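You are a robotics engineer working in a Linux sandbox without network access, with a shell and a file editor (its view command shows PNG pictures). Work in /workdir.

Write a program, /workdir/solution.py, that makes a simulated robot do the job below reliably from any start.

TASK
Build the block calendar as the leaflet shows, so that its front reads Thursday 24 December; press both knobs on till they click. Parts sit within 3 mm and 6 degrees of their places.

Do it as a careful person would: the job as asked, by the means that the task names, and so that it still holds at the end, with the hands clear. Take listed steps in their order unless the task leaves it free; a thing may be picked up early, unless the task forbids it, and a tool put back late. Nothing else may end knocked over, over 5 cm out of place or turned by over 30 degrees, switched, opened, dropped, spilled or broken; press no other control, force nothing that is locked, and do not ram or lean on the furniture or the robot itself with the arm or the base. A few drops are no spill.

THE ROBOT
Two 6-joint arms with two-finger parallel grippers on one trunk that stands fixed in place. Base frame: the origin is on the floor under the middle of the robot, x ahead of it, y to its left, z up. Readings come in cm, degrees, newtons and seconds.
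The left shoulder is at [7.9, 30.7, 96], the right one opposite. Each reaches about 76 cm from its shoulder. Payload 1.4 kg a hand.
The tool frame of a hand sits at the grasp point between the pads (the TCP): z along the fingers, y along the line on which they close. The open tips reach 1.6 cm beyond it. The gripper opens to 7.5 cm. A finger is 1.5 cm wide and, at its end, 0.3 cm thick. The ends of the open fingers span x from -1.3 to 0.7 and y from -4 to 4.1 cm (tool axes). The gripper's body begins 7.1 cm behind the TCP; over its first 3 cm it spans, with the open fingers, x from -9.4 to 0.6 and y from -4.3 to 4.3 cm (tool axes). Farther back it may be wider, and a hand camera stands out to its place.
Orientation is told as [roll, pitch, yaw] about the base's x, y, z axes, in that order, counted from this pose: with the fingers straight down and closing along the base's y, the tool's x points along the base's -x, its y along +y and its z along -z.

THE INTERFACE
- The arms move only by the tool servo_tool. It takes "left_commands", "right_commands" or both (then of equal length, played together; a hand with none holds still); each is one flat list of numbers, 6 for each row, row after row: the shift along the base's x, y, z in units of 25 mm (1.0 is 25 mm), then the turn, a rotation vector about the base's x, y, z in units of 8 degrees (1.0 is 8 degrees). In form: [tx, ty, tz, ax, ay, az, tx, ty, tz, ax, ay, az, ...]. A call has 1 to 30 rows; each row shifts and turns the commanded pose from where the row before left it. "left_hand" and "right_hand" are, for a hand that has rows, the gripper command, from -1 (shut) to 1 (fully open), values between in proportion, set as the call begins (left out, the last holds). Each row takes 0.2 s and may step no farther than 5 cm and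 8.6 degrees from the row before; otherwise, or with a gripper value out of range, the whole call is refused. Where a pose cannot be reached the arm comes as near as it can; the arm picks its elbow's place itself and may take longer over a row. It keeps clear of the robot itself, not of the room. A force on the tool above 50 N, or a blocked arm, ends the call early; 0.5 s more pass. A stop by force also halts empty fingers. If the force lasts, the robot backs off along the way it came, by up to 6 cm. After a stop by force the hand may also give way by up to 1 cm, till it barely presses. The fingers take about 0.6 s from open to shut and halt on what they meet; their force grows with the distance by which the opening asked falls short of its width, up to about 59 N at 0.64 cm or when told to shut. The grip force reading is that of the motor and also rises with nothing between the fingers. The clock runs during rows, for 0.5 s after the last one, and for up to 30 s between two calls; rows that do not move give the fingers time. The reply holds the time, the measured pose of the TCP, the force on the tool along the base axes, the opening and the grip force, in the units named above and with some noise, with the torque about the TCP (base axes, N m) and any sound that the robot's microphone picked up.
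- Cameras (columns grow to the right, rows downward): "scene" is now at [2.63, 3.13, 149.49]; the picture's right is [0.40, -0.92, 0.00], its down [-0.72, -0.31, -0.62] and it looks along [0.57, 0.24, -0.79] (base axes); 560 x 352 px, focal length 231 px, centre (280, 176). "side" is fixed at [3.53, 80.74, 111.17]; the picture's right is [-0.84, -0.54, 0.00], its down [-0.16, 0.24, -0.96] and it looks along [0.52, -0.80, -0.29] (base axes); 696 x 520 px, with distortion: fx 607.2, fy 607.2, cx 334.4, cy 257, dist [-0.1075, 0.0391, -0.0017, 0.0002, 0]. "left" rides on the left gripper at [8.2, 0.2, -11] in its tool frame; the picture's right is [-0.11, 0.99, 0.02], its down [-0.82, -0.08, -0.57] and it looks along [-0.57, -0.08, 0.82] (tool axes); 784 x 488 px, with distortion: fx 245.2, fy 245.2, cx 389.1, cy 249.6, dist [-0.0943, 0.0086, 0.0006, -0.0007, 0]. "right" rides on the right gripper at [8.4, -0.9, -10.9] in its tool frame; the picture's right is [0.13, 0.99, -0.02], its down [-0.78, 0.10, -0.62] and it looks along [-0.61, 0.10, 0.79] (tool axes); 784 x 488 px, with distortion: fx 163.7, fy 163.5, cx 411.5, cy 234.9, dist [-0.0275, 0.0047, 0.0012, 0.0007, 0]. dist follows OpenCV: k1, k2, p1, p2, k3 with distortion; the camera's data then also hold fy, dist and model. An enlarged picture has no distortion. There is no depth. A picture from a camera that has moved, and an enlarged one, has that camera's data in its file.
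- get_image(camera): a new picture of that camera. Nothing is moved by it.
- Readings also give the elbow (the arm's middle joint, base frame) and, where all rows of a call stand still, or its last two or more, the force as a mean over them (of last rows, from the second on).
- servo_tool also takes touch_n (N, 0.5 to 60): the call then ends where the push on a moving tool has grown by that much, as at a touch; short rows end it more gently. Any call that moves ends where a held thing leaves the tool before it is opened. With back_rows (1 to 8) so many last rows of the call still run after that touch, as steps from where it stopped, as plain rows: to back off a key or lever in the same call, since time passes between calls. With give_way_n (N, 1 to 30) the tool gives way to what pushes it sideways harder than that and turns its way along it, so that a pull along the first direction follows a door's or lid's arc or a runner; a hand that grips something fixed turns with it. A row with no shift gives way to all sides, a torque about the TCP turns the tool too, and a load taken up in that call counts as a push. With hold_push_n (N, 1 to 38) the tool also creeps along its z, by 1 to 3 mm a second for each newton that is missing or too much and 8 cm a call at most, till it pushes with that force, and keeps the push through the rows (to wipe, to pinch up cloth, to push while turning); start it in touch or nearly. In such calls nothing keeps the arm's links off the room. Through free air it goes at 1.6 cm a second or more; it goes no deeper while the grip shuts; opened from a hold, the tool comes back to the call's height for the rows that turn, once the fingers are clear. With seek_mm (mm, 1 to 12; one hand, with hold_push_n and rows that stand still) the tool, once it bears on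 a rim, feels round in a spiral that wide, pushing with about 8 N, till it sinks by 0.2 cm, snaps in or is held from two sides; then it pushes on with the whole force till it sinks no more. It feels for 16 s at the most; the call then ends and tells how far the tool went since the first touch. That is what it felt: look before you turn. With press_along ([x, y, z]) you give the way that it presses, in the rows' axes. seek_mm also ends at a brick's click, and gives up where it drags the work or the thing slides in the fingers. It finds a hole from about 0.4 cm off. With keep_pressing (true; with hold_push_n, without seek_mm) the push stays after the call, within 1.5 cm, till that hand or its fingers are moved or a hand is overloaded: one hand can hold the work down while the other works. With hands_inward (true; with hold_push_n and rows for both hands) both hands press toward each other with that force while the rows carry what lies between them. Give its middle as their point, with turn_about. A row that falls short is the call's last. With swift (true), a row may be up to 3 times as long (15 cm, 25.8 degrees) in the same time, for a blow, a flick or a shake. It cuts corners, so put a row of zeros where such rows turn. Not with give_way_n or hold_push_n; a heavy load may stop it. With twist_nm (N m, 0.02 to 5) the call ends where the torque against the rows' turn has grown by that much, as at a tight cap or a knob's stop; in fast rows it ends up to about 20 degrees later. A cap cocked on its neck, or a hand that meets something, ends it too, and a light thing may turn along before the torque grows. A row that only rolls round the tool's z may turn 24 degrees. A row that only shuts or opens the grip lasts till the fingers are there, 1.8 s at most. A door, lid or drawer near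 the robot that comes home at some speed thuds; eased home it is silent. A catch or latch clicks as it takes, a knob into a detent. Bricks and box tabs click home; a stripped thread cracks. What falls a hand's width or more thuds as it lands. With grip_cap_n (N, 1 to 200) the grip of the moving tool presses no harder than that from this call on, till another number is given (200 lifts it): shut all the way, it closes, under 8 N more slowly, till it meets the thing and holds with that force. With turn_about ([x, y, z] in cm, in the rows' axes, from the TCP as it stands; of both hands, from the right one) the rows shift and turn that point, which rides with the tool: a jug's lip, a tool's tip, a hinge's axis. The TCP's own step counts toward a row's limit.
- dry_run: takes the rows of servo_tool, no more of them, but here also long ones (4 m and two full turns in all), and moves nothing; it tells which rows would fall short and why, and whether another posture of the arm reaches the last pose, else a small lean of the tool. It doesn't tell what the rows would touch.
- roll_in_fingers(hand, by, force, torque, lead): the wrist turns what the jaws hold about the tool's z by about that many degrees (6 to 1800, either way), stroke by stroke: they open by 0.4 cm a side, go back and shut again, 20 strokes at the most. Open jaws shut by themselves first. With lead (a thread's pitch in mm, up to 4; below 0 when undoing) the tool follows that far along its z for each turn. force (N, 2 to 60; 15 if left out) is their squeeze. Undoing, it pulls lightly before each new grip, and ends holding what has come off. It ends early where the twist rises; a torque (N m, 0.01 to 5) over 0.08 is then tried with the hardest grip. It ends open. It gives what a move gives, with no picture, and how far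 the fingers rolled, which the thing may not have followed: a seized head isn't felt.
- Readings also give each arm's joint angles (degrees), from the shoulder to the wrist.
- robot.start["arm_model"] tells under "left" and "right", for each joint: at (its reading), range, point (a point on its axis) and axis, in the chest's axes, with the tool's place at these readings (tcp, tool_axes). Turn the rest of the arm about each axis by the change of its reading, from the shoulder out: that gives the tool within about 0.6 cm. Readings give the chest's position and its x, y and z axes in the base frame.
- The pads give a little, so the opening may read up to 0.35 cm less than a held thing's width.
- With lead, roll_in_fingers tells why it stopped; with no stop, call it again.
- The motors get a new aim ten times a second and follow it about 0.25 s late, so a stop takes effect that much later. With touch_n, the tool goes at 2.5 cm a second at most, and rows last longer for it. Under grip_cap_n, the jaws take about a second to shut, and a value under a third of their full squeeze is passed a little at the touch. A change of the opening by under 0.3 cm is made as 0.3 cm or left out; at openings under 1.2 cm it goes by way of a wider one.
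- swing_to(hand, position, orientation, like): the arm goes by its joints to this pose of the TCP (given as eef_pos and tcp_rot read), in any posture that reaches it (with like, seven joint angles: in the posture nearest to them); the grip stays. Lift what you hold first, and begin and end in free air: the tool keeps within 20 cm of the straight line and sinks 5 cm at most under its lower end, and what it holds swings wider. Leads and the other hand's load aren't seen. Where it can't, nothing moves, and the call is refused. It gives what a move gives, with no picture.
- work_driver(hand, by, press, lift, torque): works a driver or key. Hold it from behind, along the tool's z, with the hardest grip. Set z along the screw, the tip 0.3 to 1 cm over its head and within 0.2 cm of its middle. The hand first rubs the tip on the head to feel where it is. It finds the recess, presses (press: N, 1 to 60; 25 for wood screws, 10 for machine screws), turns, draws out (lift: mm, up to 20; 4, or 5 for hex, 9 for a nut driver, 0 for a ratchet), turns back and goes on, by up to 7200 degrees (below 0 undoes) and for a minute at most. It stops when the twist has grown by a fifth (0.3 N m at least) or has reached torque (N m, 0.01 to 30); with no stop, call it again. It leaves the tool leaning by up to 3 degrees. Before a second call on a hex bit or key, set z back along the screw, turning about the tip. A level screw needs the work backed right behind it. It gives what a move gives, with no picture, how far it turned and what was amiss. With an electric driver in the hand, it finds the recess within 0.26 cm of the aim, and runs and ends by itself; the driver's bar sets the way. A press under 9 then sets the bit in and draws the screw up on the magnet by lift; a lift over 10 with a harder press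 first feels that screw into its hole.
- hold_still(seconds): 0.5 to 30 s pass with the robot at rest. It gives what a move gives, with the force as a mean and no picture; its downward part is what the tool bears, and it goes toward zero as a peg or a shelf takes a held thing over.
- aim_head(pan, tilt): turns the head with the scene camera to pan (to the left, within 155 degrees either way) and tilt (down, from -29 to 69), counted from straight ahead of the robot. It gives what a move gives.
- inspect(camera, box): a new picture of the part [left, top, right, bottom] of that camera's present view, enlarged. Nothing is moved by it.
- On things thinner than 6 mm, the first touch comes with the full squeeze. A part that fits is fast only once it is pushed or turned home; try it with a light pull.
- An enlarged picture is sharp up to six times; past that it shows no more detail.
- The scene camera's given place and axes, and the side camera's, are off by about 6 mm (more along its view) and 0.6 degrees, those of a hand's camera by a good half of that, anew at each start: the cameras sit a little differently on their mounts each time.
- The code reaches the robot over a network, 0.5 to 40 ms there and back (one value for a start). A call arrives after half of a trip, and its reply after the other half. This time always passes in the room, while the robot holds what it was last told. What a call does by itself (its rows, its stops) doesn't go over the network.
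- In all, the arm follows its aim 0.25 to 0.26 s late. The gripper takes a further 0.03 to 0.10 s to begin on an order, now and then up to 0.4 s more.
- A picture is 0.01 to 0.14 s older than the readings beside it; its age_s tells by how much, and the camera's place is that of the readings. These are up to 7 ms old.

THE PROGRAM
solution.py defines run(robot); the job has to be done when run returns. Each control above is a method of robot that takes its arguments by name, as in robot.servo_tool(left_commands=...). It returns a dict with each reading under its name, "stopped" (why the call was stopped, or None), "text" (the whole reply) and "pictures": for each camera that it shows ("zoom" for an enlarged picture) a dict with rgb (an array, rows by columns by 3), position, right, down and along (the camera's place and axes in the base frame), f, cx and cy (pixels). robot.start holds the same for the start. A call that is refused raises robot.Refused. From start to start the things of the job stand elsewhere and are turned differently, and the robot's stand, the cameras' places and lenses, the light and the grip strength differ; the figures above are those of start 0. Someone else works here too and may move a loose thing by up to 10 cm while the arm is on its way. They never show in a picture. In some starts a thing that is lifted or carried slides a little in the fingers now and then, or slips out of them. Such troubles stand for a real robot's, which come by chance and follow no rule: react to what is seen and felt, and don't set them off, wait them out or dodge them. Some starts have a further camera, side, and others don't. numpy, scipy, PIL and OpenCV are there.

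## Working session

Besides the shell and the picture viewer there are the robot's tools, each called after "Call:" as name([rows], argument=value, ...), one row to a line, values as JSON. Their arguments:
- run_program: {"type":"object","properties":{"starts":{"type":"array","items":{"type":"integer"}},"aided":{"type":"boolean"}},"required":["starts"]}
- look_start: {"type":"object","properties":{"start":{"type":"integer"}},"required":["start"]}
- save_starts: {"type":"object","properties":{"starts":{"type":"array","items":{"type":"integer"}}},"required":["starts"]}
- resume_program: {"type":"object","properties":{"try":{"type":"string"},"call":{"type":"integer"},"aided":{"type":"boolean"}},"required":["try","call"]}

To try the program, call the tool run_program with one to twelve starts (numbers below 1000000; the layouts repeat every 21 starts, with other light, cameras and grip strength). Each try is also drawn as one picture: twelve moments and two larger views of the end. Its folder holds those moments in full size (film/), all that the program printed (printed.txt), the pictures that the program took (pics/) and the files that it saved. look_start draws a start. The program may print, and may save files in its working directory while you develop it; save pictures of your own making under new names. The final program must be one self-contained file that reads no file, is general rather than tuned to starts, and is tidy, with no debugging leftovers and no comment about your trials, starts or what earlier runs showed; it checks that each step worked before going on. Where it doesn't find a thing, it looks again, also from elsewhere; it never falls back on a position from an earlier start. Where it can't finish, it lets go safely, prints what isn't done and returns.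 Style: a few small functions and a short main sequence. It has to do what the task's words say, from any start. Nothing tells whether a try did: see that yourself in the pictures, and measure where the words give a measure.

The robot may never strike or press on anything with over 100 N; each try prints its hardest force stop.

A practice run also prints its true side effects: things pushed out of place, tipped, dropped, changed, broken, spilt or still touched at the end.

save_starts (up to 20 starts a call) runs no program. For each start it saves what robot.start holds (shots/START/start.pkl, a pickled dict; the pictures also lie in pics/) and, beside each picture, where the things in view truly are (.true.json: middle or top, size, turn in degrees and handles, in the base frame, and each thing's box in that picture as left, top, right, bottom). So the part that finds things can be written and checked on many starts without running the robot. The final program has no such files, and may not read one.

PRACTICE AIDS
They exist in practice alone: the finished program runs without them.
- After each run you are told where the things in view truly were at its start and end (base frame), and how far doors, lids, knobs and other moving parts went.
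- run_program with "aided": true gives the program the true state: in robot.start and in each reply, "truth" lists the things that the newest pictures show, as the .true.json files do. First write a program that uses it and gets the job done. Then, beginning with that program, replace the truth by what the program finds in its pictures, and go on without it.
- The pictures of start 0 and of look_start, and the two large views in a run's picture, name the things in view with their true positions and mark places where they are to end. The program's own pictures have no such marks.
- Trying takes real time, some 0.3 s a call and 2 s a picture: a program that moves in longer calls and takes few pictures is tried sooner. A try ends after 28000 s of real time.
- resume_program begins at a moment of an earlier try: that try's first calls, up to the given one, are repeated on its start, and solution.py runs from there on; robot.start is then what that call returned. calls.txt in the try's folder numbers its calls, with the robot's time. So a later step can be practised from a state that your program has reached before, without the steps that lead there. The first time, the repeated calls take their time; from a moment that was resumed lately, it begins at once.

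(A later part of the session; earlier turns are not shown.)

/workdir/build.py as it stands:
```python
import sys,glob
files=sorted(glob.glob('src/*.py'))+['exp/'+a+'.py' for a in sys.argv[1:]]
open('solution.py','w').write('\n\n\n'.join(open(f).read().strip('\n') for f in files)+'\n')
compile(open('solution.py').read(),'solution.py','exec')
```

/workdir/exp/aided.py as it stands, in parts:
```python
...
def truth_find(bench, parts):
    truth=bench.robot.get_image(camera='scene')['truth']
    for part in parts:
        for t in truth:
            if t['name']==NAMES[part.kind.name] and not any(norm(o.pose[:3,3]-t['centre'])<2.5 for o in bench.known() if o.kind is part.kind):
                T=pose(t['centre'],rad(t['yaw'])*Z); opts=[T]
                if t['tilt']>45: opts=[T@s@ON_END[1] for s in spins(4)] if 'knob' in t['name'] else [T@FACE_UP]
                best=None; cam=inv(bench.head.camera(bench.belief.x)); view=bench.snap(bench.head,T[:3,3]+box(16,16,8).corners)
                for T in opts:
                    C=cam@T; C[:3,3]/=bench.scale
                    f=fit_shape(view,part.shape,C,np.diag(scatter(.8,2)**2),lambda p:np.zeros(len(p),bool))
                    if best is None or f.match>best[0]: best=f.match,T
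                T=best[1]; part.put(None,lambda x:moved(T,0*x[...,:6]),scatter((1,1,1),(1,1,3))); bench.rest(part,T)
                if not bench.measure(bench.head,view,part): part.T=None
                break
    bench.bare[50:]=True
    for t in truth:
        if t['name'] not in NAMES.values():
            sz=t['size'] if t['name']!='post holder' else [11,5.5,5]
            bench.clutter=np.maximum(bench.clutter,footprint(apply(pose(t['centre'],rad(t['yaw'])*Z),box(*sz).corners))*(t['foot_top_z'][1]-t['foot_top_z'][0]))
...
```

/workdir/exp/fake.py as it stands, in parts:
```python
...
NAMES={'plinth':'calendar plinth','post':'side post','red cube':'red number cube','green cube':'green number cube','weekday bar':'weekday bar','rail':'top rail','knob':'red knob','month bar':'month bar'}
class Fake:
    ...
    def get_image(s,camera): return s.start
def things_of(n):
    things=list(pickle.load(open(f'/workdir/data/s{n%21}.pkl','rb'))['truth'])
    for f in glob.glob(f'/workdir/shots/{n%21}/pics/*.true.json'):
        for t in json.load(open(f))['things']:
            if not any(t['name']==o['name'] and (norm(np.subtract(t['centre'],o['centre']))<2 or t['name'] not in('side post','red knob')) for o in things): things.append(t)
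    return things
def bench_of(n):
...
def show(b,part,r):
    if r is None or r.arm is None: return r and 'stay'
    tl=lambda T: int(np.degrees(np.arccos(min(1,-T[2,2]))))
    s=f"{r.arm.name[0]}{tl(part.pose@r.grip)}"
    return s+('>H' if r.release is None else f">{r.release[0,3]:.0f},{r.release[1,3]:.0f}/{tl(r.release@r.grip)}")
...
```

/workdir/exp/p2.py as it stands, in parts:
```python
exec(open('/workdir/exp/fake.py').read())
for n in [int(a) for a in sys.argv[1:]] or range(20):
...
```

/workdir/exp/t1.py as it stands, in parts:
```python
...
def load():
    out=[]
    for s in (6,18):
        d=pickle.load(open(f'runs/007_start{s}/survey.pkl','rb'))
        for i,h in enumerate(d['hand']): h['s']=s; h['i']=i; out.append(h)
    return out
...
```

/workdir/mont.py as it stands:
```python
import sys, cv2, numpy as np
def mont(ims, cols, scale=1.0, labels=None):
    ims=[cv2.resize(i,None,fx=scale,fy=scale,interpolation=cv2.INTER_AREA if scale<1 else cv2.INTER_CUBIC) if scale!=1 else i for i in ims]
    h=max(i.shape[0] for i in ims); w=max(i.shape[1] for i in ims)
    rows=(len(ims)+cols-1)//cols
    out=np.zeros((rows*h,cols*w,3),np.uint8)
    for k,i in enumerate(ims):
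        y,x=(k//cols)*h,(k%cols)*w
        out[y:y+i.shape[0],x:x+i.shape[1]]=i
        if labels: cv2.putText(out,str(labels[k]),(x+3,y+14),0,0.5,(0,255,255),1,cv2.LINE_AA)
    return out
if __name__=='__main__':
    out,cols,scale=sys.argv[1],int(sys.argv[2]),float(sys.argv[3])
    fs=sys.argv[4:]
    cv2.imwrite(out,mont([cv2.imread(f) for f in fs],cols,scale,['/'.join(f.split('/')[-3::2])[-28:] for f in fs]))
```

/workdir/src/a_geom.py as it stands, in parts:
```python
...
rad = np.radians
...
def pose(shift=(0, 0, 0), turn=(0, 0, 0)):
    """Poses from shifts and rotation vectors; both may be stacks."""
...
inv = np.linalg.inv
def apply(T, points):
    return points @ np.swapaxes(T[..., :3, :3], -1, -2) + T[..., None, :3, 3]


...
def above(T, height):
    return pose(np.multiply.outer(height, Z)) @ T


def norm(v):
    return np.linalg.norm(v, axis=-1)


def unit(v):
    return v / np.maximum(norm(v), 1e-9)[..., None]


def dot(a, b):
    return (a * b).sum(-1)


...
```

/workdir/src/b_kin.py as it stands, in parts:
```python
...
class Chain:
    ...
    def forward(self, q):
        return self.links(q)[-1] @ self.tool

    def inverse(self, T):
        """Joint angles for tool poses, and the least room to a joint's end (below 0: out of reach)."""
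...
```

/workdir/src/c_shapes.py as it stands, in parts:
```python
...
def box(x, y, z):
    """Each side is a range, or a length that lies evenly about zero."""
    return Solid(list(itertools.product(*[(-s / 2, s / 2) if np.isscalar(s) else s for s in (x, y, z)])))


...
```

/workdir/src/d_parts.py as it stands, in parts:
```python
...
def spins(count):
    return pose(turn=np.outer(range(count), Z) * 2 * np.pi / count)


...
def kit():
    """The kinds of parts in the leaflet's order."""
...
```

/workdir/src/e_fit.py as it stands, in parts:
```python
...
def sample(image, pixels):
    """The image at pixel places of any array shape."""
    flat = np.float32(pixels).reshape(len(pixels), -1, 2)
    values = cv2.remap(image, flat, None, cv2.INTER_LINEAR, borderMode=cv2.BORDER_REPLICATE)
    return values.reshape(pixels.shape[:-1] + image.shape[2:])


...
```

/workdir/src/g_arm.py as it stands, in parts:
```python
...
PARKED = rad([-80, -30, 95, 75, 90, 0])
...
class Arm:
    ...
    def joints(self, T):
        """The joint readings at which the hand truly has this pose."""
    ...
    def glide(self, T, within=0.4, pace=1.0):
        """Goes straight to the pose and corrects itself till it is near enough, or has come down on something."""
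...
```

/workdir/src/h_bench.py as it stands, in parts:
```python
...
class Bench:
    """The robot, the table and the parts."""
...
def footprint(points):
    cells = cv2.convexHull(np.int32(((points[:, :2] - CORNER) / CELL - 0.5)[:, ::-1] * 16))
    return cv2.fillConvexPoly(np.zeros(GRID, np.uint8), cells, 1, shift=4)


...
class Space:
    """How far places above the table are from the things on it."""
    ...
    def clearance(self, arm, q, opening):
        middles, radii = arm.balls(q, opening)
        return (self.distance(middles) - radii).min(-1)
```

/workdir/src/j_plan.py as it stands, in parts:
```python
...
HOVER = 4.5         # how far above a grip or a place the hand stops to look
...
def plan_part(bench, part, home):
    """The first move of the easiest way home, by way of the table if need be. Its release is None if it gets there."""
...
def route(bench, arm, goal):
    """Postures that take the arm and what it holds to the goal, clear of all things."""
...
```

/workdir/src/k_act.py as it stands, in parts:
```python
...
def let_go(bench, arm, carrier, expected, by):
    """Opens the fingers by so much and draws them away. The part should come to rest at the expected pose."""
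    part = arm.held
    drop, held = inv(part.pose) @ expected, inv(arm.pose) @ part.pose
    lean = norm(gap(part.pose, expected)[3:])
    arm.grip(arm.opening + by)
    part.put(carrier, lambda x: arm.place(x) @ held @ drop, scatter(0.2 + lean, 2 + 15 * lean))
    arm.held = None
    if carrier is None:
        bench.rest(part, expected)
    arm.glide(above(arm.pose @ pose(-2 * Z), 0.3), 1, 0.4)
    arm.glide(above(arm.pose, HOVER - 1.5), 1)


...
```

View /workdir/runs/018_start13/film.png

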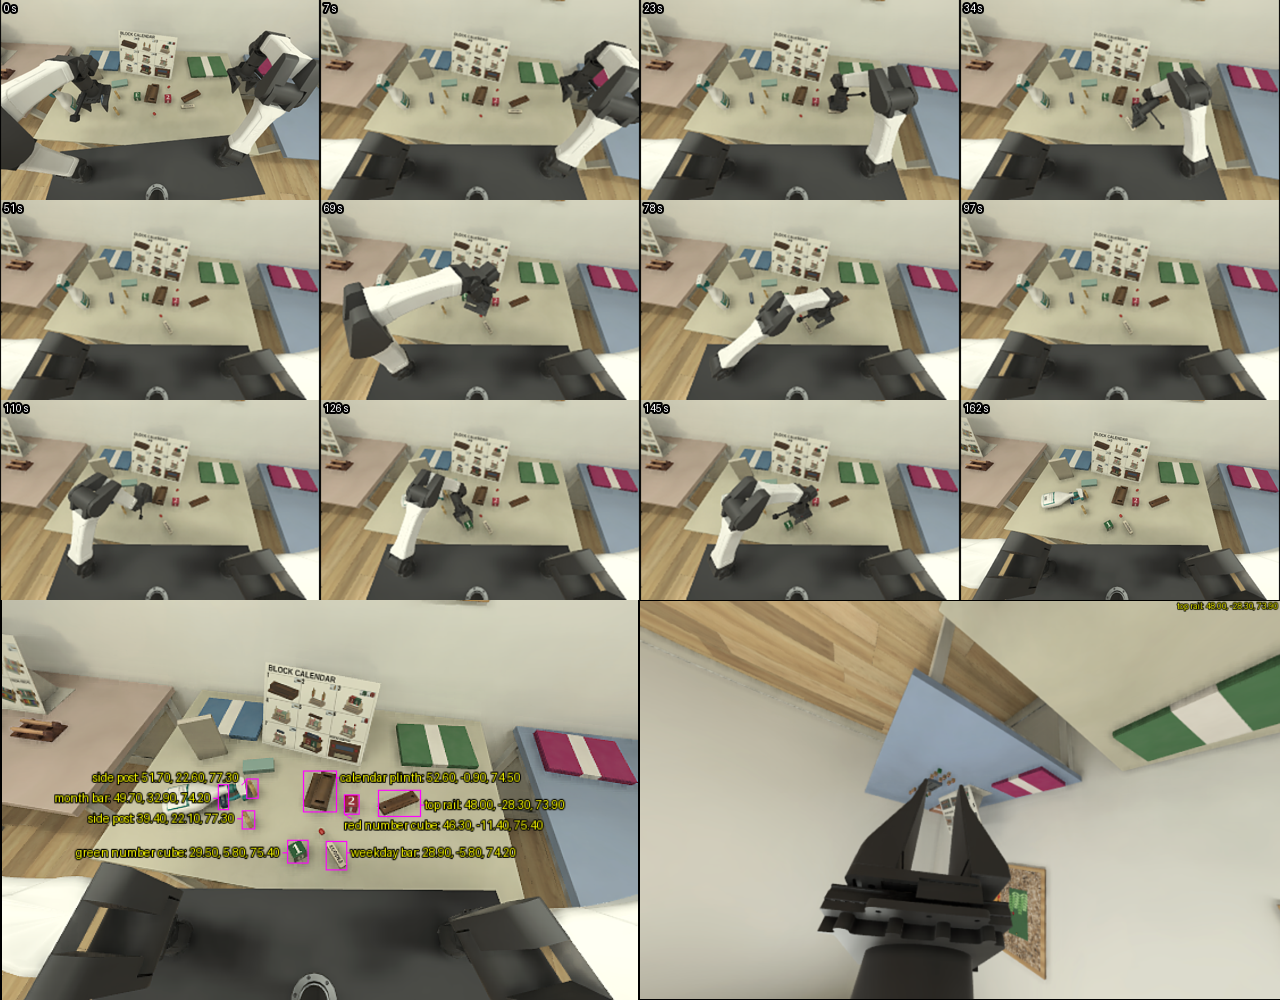

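```bash
cd /workdir && rm -f tmp/*.png && cat > exp/g1.py <<'E'
exec(open('/workdir/exp/fake.py').read())
print([(t['name'],t.get('centre')) for t in pickle.load(open('data/s13.pkl','rb'))['truth'] if t['name'] not in NAMES.values()])
print([(t['name'],t.get('centre'),t.get('size')) for t in things_of(13) if t['name'] not in NAMES.values()])
FACES={'front':(X,Z),'top':(X,Y),'back':(-X,Z),'bottom':(X,-Y),'right':(Y,Z),'left':(-Y,Z)}
faces=pickle.load(open('data/faces.pkl','rb'))
print({k:(round(v[0],2),v[1].shape) for k,v in faces.items()})
kinds={k.name:k for k in kit()}
rows=[]
for f in sorted(glob.glob('runs/01[89]*/faces.pkl')+glob.glob('runs/02*/faces.pkl')):
  for name,eye,m,T,rgb,fo,c in pickle.load(open(f,'rb')):
    size=kinds[name].shape.size; ims=[]
    for fn,(r,u) in FACES.items():
        n=np.cross(r,u); mid=n*size/2; e=inv(T)[:3,3]; q=dot(unit(e-mid),n)
        w,h=abs(r@size),abs(u@size)
        if q<.3 or w<3: continue
        uu,vv=np.meshgrid((np.arange(int(w*35))+.5)/35-w/2,h/2-(np.arange(int(h*35))+.5)/35)
        P=apply(T,mid+uu[...,None]*r+vv[...,None]*u); px=fo*P[...,:2]/P[...,2:]+c
        im=sample(rgb,px); im=np.ascontiguousarray(np.pad(im,((14,150-im.shape[0]),(0,300-im.shape[1]),(0,0))))
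        cv2.putText(im,f'{len(rows)} {name} {fn} {eye} {q:.2f} {fo/norm(e):.0f}',(0,11),0,.4,(255,255,0)); rows.append(im)
while len(rows)%4: rows.append(0*rows[0])
cv2.imwrite('tmp/f.png',np.vstack([np.hstack(rows[i:i+4]) for i in range(0,len(rows),4)])[...,::-1])
E
python3 exp/g1.py
```

```text
[('spray bottle', [45.4, 50.0, 86.7])]
[('spray bottle', [45.4, 50.0, 86.7], [11.1, 5.8, 27.0])]
{('red cube', 'front'): (np.float64(0.91), (147, 147, 3)), ('red cube', 'bottom'): (np.float64(0.63), (147, 147, 3)), ('green cube', 'front'): (np.float64(0.61), (147, 147, 3)), ('green cube', 'top'): (np.float64(0.92), (147, 147, 3)), ('green cube', 'left'): (np.float64(0.56), (147, 147, 3)), ('weekday bar', 'front'): (np.float64(0.58), (70, 296, 3)), ('weekday bar', 'top'): (np.float64(0.92), (70, 296, 3)), ('weekday bar', 'right'): (np.float64(0.5), (70, 70, 3)), ('month bar', 'front'): (np.float64(0.94), (70, 296, 3)), ('month bar', 'top'): (np.float64(0.58), (70, 296, 3)), ('month bar', 'right'): (np.float64(0.62), (70, 70, 3)), ('red cube', 'left'): (np.float64(0.52), (147, 147, 3)), ('green cube', 'back'): (np.float64(0.58), (147, 147, 3)), ('weekday bar', 'back'): (np.float64(0.64), (70, 296, 3)), ('red cube', 'right'): (np.float64(0.64), (147, 147, 3)), ('green cube', 'right'): (np.float64(0.46), (147, 147, 3)), ('month bar', 'bottom'): (np.float64(0.65), (70, 296, 3)), ('month bar', 'left'): (np.float64(0.66), (70, 70, 3)), ('weekday bar', 'left'): (np.float64(0.6), (70, 70, 3))}
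```

View /workdir/tmp/f.png

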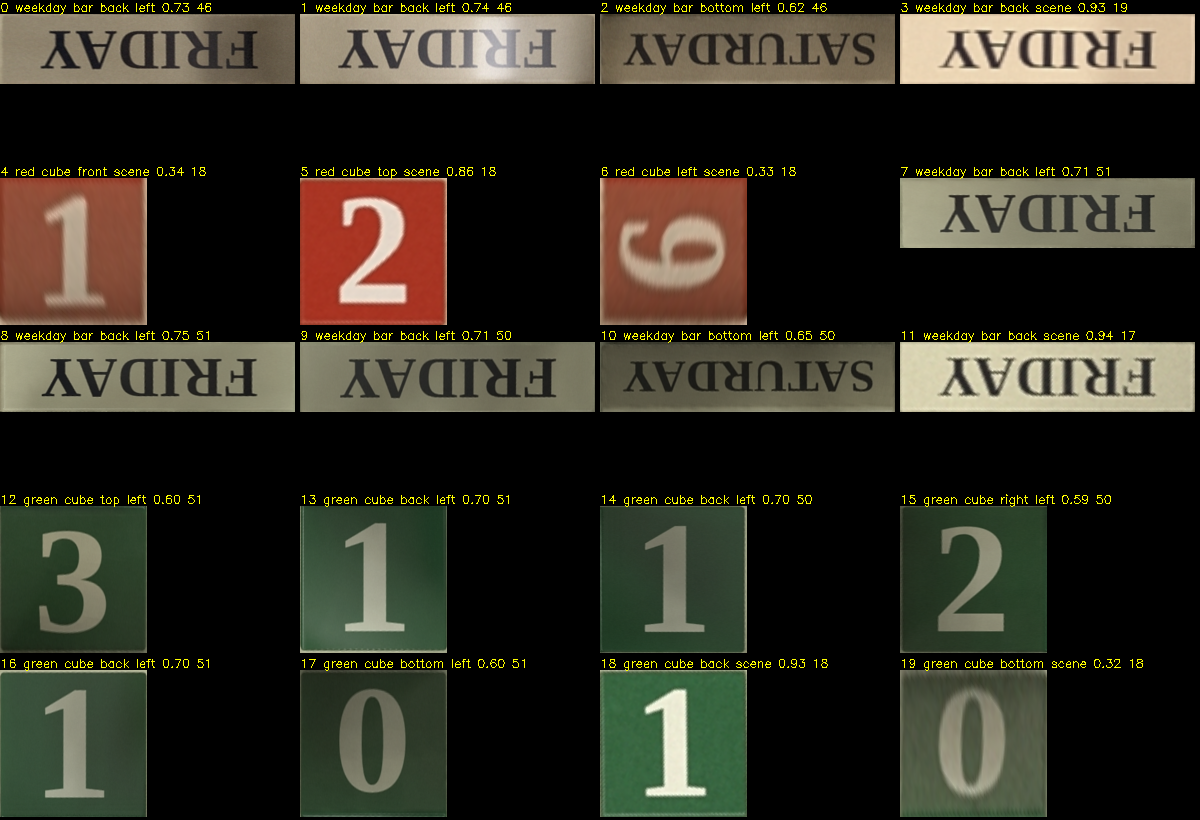

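```bash
cd /workdir && rm -f tmp/*.png && grep plan_part runs/018_start11/log.txt | cut -c100-220; grep plan_part runs/018_start13/log.txt | cut -c100-220; python3 mont.py tmp/a.png 3 0.55 runs/018_start11/v0035.jpg runs/018_start11/v0038.jpg runs/018_start11/v0048.jpg runs/018_start11/v0080.jpg runs/018_start11/v0083.jpg runs/018_start11/v0093.jpg runs/018_start13/v0031.jpg runs/018_start13/v0033.jpg runs/018_start13/v0044.jpg; tail -12 runs/018_start13/calls.txt | cut -c1-200; ls runs/018_start13/film
```

```text
. 90. 85.] tilt 0.0 to [29.8  0.2] up [ 0.   -0.52  0.86] yaw 0.0 tilt 59.0
.  96.  50.] tilt 7.0 home

69. -70.] tilt 23.0 to [ 40.2 -13.4] up [ 0.   -0.34  0.94] yaw -60.0 tilt 72.0
.  85. -12.] tilt 22.0 home

  30.  90. -76.] tilt 0.0 to [28.6 -7. ] up [ 0.   -0.52  0.86] yaw 30.0 tilt 59.0
.  75. -92.] tilt 15.0 home


 112.  18.] tilt 53.0 to [29.   5.8] up [0. 0. 1.] yaw 120.0 tilt 38.0
  84. -14.] tilt 23.0 home
97 140.4 s inspect
98 145.0 s servo_tool
99 145.0 s inspect
100 147.5 s servo_tool
101 147.5 s inspect
102 152.1 s servo_tool
103 152.2 s inspect
104 154.4 s servo_tool
105 154.5 s inspect
106 161.3 s servo_tool
107 162.5 s servo_tool
108 162.5 s inspect
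00_0s.png
01_7s.png
02_23s.png
03_34s.png
04_51s.png
05_69s.png
06_78s.png
07_97s.png
08_110s.png
09_126s.png
10_145s.png
11_162s.png
```

View /workdir/tmp/a.png

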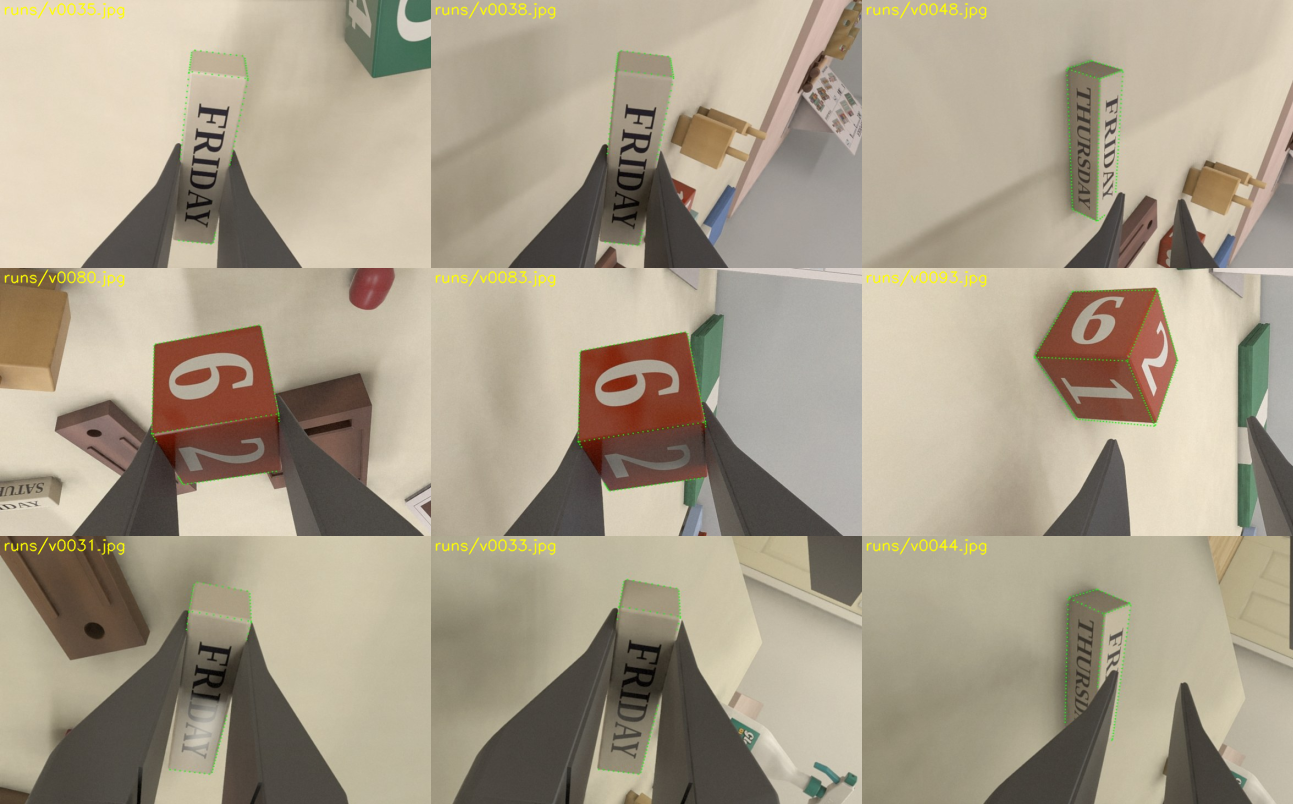

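```bash
cd /workdir && cat > exp/park0.py <<'E'
def run(robot):
    bench=Bench(robot); arm=bench.arms[0]
    bench.belief.x[bench.sizes]=73.2,.97
    truth=bench.robot.get_image(camera='scene')['truth']
    print([t for t in truth if t['name'] not in NAMES.values()])
    bench.clutter=footprint(apply(pose((45.4,50,86.7)),box(11,11,1).corners))*27.
    r=route(bench,arm,PARKED); print(np.degrees(arm.q)); print(np.degrees(r)); print(arm.chain.forward(r)[:,:3,3])
E
cat > exp/r1.py <<'E'
exec(open('/workdir/exp/fake.py').read())
b=bench_of(13); arm=b.arms[0]; print([t for t in b.left])
print(b.table, arm.chain.forward(PARKED))
part=pose((29.5,5.8,75.4),rad(120)*Z)
for s in spins(4):
    try: arm.q=arm.joints(above(part@s@pose((-5,0,0),np.pi*Y),5))
    except Trouble: continue
    r=route(b,arm,PARKED); print(np.degrees(arm.q)); print(np.degrees(r)); print(arm.chain.forward(r)[:,:3,3])
    st=np.vstack([arm.q,r]); q=np.concatenate([np.linspace(st[k],st[k+1],20) for k in range(3)]); print(Space(b).clearance(arm,q,arm.opening).round(1))
E
python3 exp/r1.py; rm -f tmp/*.png; python3 mont.py tmp/a.png 2 1.0 runs/018_start13/film/10_145s.png runs/018_start13/film/11_162s.png
```

```text
[{'name': 'spray bottle', 'centre': [45.4, 50.0, 86.7], 'size': [11.1, 5.8, 27.0], 'yaw': 17.0, 'tilt': 0, 'foot_top_z': [73.2, 100.2]}]
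73.2 [[ -0.13  -0.98   0.11   9.56]
 [ -0.75   0.17   0.63  50.22]
 [ -0.64  -0.    -0.77 113.42]
 [  0.     0.     0.     1.  ]]
[  44.84   26.45  114.37   39.17   90.   -105.17]
[[ 42.67   8.06 111.32  49.    88.25 -94.9 ]
 [-77.53 -29.59  97.12  73.01  87.31  -5.92]
 [-80.   -30.    95.    75.    90.     0.  ]]
[[ 34.51   8.96  91.76]
 [ 10.89  50.62 112.52]
 [  9.56  50.22 113.42]]
[4.2 4.2 4.2 4.2 4.2 4.2 4.2 4.2 4.2 4.2 4.2 4.2 4.2 4.2 4.2 4.2 4.2 4.2 4.2 4.2 4.2 4.2 4.2 4.2 4.2 4.2 4.2 4.2 4.2 4.2 4.2 4.2 4.2 4.2 4.2 4.2 4.2 4.2 4.2 4.2 4.2 4.2 4.2 4.2 4.2 4.2 4.2 4.2 4.2
 4.2 4.2 4.2 4.2 4.2 4.2 4.2 4.2 4.2 4.2 4.2]
[ 45.56  25.15 116.42  38.42  90.   -14.44]
[[ 45.57  25.15 116.42  38.42  90.   -14.44]
 [-79.99 -30.    95.    75.    90.01   0.01]
 [-80.   -30.    95.    75.    90.     0.  ]]
[[ 27.    10.13  80.4 ]
 [  9.56  50.22 113.42]
 [  9.56  50.22 113.42]]
[4.2 4.2 4.2 4.2 4.2 4.2 4.2 4.2 4.2 4.2 4.2 4.2 4.2 4.2 4.2 4.2 4.2 4.2 4.2 4.2 4.2 4.2 4.2 3.9 4.2 4.2 4.2 4.2 4.2 3.6 4.2 4.2 4.2 4.2 4.2 4.2 4.2 4.2 4.2 4.2 4.2 4.2 4.2 4.2 4.2 4.2 4.2 4.2 4.2
 4.2 4.2 4.2 4.2 4.2 4.2 4.2 4.2 4.2 4.2 4.2]
[ 46.82  25.93 115.2   38.86  90.    76.81]
[[ 47.08  17.09 111.77  42.89  89.29  72.53]
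 [-78.88 -28.73  94.23  74.67  89.08   3.2 ]
 [-80.   -30.    95.    75.    90.     0.  ]]
[[ 26.42   1.56  86.61]
 [ 10.57  50.62 113.5 ]
 [  9.56  50.22 113.42]]
[2.1 2.1 2.3 2.5 2.8 2.8 3.1 3.4 3.7 3.7 4.  4.2 4.2 4.2 4.2 4.2 4.2 4.2 4.2 4.2 4.2 4.2 4.2 4.2 4.2 4.2 4.2 4.2 4.2 4.2 4.2 4.2 4.2 4.2 4.2 4.2 4.2 4.2 4.2 4.2 4.2 4.2 4.2 4.2 4.2 4.2 4.2 4.2 4.2
 4.2 4.2 4.2 4.2 4.2 4.2 4.2 4.2 4.2 4.2 4.2]
```

View /workdir/tmp/a.png

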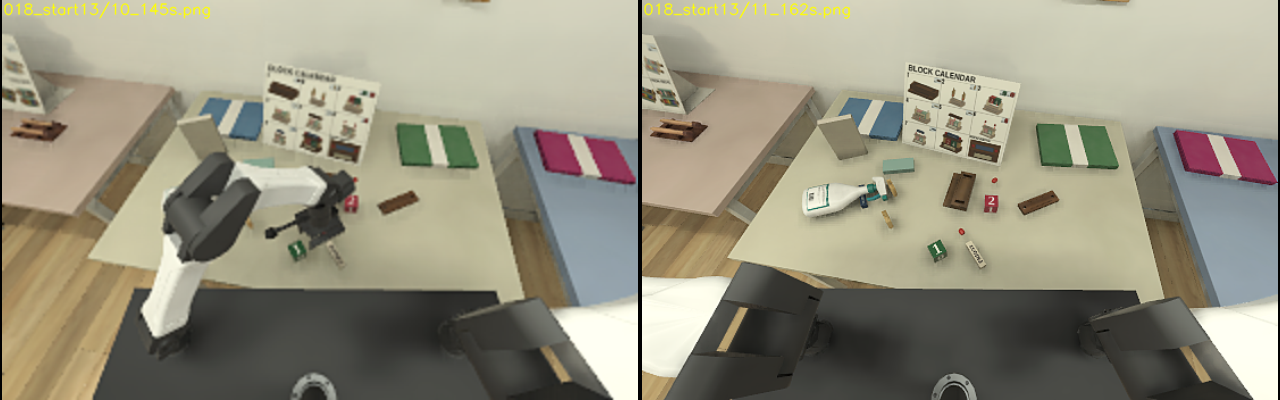

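```bash
cd /workdir && cat > exp/r1.py <<'E'
exec(open('/workdir/exp/fake.py').read())
b=bench_of(13); arm=b.arms[0]
g=arm.chain.inverse(above(arm.chain.forward(rad([32,39,123,-30,112,18])),HOVER))[0]
r=route(b,arm,g); print(np.degrees(arm.q)); print(np.degrees(r)); print(arm.chain.forward(r)[:,:3,3])
st=np.vstack([arm.q,r]); q=np.concatenate([np.linspace(st[k],st[k+1],20) for k in range(3)]); print(Space(b).clearance(arm,q,arm.opening).round(1))
print(arm.chain.forward(q[20:40])[:,:3,3])
E
python3 exp/r1.py; sed -n 58,68p runs/018_start13/calls.txt;  rm -f tmp/*.png; python3 mont.py tmp/a.png 3 .8 runs/018_start13/film/07*.png runs/018_start13/film/08*.png runs/018_start13/film/09*.png
```

```text
[-80. -30.  95.  75.  90.   0.]
[[-64.84 -25.63 100.19  72.82  90.43   8.54]
 [ 31.88   2.74 110.93  28.19 101.07  12.98]
 [ 32.    30.66 122.46 -21.12 112.    18.  ]]
[[ 15.77  49.58 109.52]
 [ 40.71  11.01  96.57]
 [ 48.     9.6   80.85]]
[4.2 4.2 4.2 4.2 4.2 4.2 4.2 4.2 4.2 4.2 4.2 4.2 4.2 4.2 4.2 4.2 4.2 4.2 4.2 4.2 4.2 4.2 4.2 4.2 4.2 4.2 4.2 4.2 4.2 4.2 4.2 4.2 4.2 4.2 4.2 4.2 4.2 4.2 4.2 4.2 4.2 4.2 4.2 4.2 4.2 4.2 4.2 4.2 4.2
 4.2 4.2 4.2 4.2 4.2 4.2 4.2 4.2 3.6 2.8 2.1]
[[ 15.77  49.58 109.52]
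 [ 17.94  49.72 109.06]
 [ 20.19  49.6  108.56]
 [ 22.49  49.21 108.04]
 [ 24.82  48.55 107.49]
 [ 27.13  47.6  106.91]
 [ 29.39  46.37 106.31]
 [ 31.57  44.85 105.68]
 [ 33.64  43.06 105.03]
 [ 35.56  41.01 104.35]
 [ 37.29  38.71 103.66]
 [ 38.82  36.18 102.94]
 [ 40.1   33.44 102.2 ]
 [ 41.12  30.53 101.44]
 [ 41.86  27.46 100.67]
 [ 42.29  24.27  99.88]
 [ 42.4   21.    99.07]
 [ 42.17  17.67  98.25]
 [ 41.61  14.33  97.42]
 [ 40.71  11.01  96.57]]
58 80.5 s servo_tool
59 80.5 s inspect
60 87.4 s servo_tool
61 89.1 s servo_tool
62 89.1 s inspect
63 97.1 s servo_tool
64 103.9 s servo_tool
65 105.2 s servo_tool
66 105.3 s inspect
67 105.4 s inspect
68 106.6 s servo_tool
```

View /workdir/tmp/a.png

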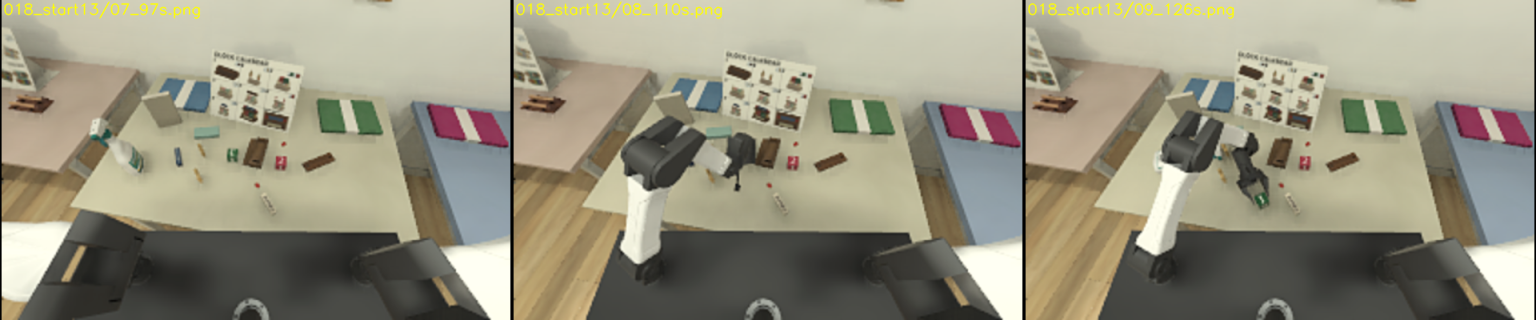

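```bash
cd /workdir && python3 - <<'E'
import re
s=open('src/k_act.py').read()
s=s.replace("""    arm.glide(above(arm.pose @ pose(-2 * Z), 0.3), 1, 0.4)
    arm.glide(above(arm.pose, HOVER - 1.5), 1)
""","""    back = -4 * arm.pose[:3, 2] * (1, 1, 1 - 0.7 * abs(arm.pose[2, 1]))
    arm.glide(pose(back) @ arm.pose, 0.6, 0.4)
    arm.glide(above(arm.pose, HOVER + 0.5 - back[2]), 1)
""")
open('src/k_act.py','w').write(s)
s=open('exp/aided.py').read()
s=s.replace("    bench.bare[50:]=True\n","    bench.bare[50:]=True; print([t['name'] for t in truth if t['name'] not in NAMES.values()])\n")
open('exp/aided.py','w').write(s)
E
cat > exp/p3.py <<'E'
exec(open('/workdir/exp/fake.py').read())
for n in range(20):
    b=bench_of(n); print(n,[show(b,b.parts[i],plan_part(b,b.parts[i],b.parts[i].kind.homes[0])) for i in (3,9) if b.parts[i].T is not None],[(t['name'],t.get('centre')) for t in b.left])
E
python3 exp/p3.py; python3 build.py aided flips dev
```

```text
0 ['l15>40,-0/70', None] [('post holder', [50.8, 47.1, 74.7]), ('paperback', [53.5, 59.5, 82.6])]
1 ['l14>34,21/55', 'l0>44,31/59'] []
2 ['l7>43,-22/70', 'l7>49,-15/59'] [('spray bottle', [15.9, 62.4, 88.2])]
3 ['l52>37,-12/52', 'l7>31,8/59'] [('paperback', [32.7, 47.3, 82.8]), ('post holder', [55.1, 44.0, 74.9])]
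4 ['l22>31,-7/47', 'l14>39,-11/60'] []
5 ['r7>31,-17/70', None] [('post holder', [40.2, 35.2, 76.8])]
6 ['r7>39,10/70', None] [('post holder', [59.9, 6.6, 74.4])]
7 [None, None] [('post holder', [57.9, 44.4, 74.6])]
8 ['r37>29,14/37', 'l45>49,21/45'] [('spray bottle', [51.6, -48.4, 86.6])]
9 ['r22>44,33/71', 'l7>27,8/59'] [('paperback', [44.7, -63.5, 83.6])]
10 ['r14>42,-42/55', 'r0>41,-44/59'] [('post holder', [54.0, 15.2, 76.5])]
11 ['l14>39,-11/70', None] []
12 ['l14>39,-10/70', 'l15>31,8/60'] [('paperback', [46.7, 44.6, 83.3]), ('spray bottle', [67.2, 43.8, 87.8])]
13 [None, None] [('spray bottle', [45.4, 50.0, 86.7])]
14 ['l7>26,-3/70', 'r7>37,-3/59'] [('post holder', [54.4, 35.0, 77.4])]
15 ['l22>39,2/47', 'l7>27,8/59'] [('paperback', [52.5, -38.8, 82.3]), ('post holder', [48.6, 41.5, 74.4]), ('leaflet', [74.1, 16.7, 86.2])]
16 ['l0>31,-7/70', 'l0>34,6/59'] [('post holder', [59.7, 6.0, 74.9])]
17 ['l37>29,-9/52', 'l14>30,-10/60'] [('spray bottle', [32.3, 54.3, 87.0]), ('paperback', [46.7, -41.6, 82.4]), ('post holder', [62.8, 26.5, 74.5])]
18 ['l14>29,-9/70', 'l7>39,-7/59'] [('post holder', [55.9, 29.6, 74.7])]
19 [None, None] [('spray bottle', [42.2, -38.4, 86.9]), ('post holder', [59.1, 25.9, 74.4])]
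```

Call:
run_program(starts=[14,18], aided=true)

```text
start 14: the program ran to its end; ended at 287 s after 183 calls; force stops 0; side effects: none; picture: runs/019_start14/film.png
truly, at the start (base frame, cm): calendar plinth middle [49.6, 16.4, 76.1], turned -116.0 degrees; red number cube middle [48.1, 44.3, 76.9], turned -79.0 degrees; green number cube middle [47.4, 3.8, 76.9], turned -5.0 degrees; weekday bar middle [35.9, 19.4, 75.8], turned -130.0 degrees; month bar middle [42.6, -6.4, 75.8], turned -105.0 degrees; side post middle [42.8, 35.0, 78.7], turned 109.0 degrees; side post middle [59.1, 0.1, 78.7], turned -111.0 degrees; top rail middle [57.4, -11.5, 75.5], turned -35.0 degrees; red knob middle [30.7, -9.4, 75.6], turned -50.0 degrees; red knob middle [36.9, -24.4, 75.6], turned -156.0 degrees; post holder middle [54.4, 35.0, 77.4], turned -135.0 degrees
truly, at the end (base frame, cm): calendar plinth middle [49.6, 16.4, 76.1], turned -116.0 degrees; red number cube middle [39.8, 4.2, 76.9], turned -68.0 degrees; green number cube middle [25.5, -9.2, 76.9], turned 113.0 degrees; weekday bar middle [32.3, 8.4, 75.8], turned 179.0 degrees; month bar middle [30.9, 29.7, 75.8], turned -29.0 degrees; side post middle [42.8, 35.0, 78.7], turned 109.0 degrees; side post middle [59.1, 0.1, 78.7], turned -111.0 degrees; top rail middle [57.4, -11.5, 75.5], turned -35.0 degrees; red knob middle [30.7, -9.4, 75.6], turned -50.0 degrees; red knob middle [36.9, -24.4, 75.6], turned -156.0 degrees
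[]
the left arm does not reach
the left arm does not reach
the left arm does not reach
the left arm does not reach
the left arm does not reach
the left arm does not reach
real time 209

start 18: the program ran to its end; ended at 295 s after 195 calls; force stops 0; side effects: none; picture: runs/019_start18/film.png
truly, at the start (base frame, cm): calendar plinth middle [47.1, 7.9, 75.0], turned -106.0 degrees; red number cube middle [51.3, 44.0, 75.8], turned -122.0 degrees; green number cube middle [49.5, -8.2, 75.8], turned -157.0 degrees; weekday bar middle [43.2, -18.9, 74.7], turned 109.0 degrees; month bar middle [43.5, 29.2, 74.7], turned 94.0 degrees; side post middle [35.5, 28.1, 77.6], turned -19.0 degrees; side post middle [44.8, 21.9, 77.6], turned -97.0 degrees; top rail middle [58.3, -19.1, 74.4], turned 99.0 degrees; red knob middle [49.8, 23.3, 74.6], turned 148.0 degrees; red knob middle [34.2, 7.8, 74.6], turned -73.0 degrees; post holder middle [55.9, 29.6, 74.7], turned -114.0 degrees
truly, at the end (base frame, cm): calendar plinth middle [47.1, 7.9, 75.0], turned -106.0 degrees; red number cube middle [43.3, 37.3, 75.8], turned -146.0 degrees; green number cube middle [29.1, 17.0, 75.8], turned -30.0 degrees; weekday bar middle [27.6, 0.8, 74.7], turned 3.0 degrees; month bar middle [36.9, -2.9, 74.7], turned -60.0 degrees; side post middle [35.5, 28.1, 77.6], turned -19.0 degrees; side post middle [44.8, 21.9, 77.6], turned -97.0 degrees; top rail middle [58.3, -19.1, 74.4], turned 99.0 degrees; red knob middle [49.8, 23.3, 74.6], turned 148.0 degrees; red knob middle [34.2, 7.8, 74.6], turned -73.0 degrees
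[]
the left arm does not reach
the left arm does not reach
something is in the left hand's way
the left arm does not reach
the left arm does not reach
the left arm does not reach
the left arm does not reach
real time 218
```

```bash
cd /workdir && rm -f tmp/*.png && sed -i "s#glob.glob('runs/01\[89\]\*/faces.pkl')#glob.glob('runs/019*/faces.pkl')#; /^print/d; s/if q<.3 or w<3: continue/if q<.45 or w<3 or (name,fn,eye,f) in seen: continue\n        seen.add((name,fn,eye,f))/; s/^rows=\[\]/rows=[]; seen=set()/" exp/g1.py && python3 exp/g1.py; grep -h plan_part runs/019*/log.txt | awk '{print $3,$4,$(NF-9),$(NF-8),$(NF-7),$(NF-6),$(NF-5),$(NF-4),$(NF-3),$(NF-2),$(NF-1),$NF}'
```

```text
['weekday bar'] 9.8] up [ 0. -0.52 0.86] yaw 180.0 tilt 59.0
['weekday bar'] [ 35. 37. 106. 37. 90. 34.] tilt 0.0 home
['month bar'] 20.6] up [ 0. -0.52 0.86] yaw -30.0 tilt 59.0
['month bar'] [ 17. 33. 113. 34. 90. -12.] tilt 0.0 home
['red cube'] 4.6] up [ 0. -0.34 0.94] yaw -60.0 tilt 71.0
['red cube'] [ 39. 45. 85. 43. 86. -29.] tilt 8.0 home
['green cube'] ] up [ 0. -0.34 0.94] yaw 120.0 tilt 33.0
['green cube'] q [63. 44. 88. 41. 90. 3.] tilt 8.0 home
['weekday bar'] 1.4] up [ 0. -0.52 0.86] yaw 0.0 tilt 59.0
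['weekday bar'] [ 48. 41. 101. 38. 90. 50.] tilt 0.0 home
['month bar'] -2.6] up [ 0. -0.52 0.86] yaw -60.0 tilt 59.0
['month bar'] [ 47. 54. 75. 43. 88. -14.] tilt 8.0 home
['red cube'] ] up [ 0. -0.34 0.94] yaw -150.0 tilt 71.0
['red cube'] q [-13. 45. 90. 45. 90. 21.] tilt 0.0 home
['green cube'] 17.4] up [ 0. -0.34 0.94] yaw -30.0 tilt 47.0
['green cube'] [ 29. 19. 132. 21. 90. -1.] tilt 7.0 home
```

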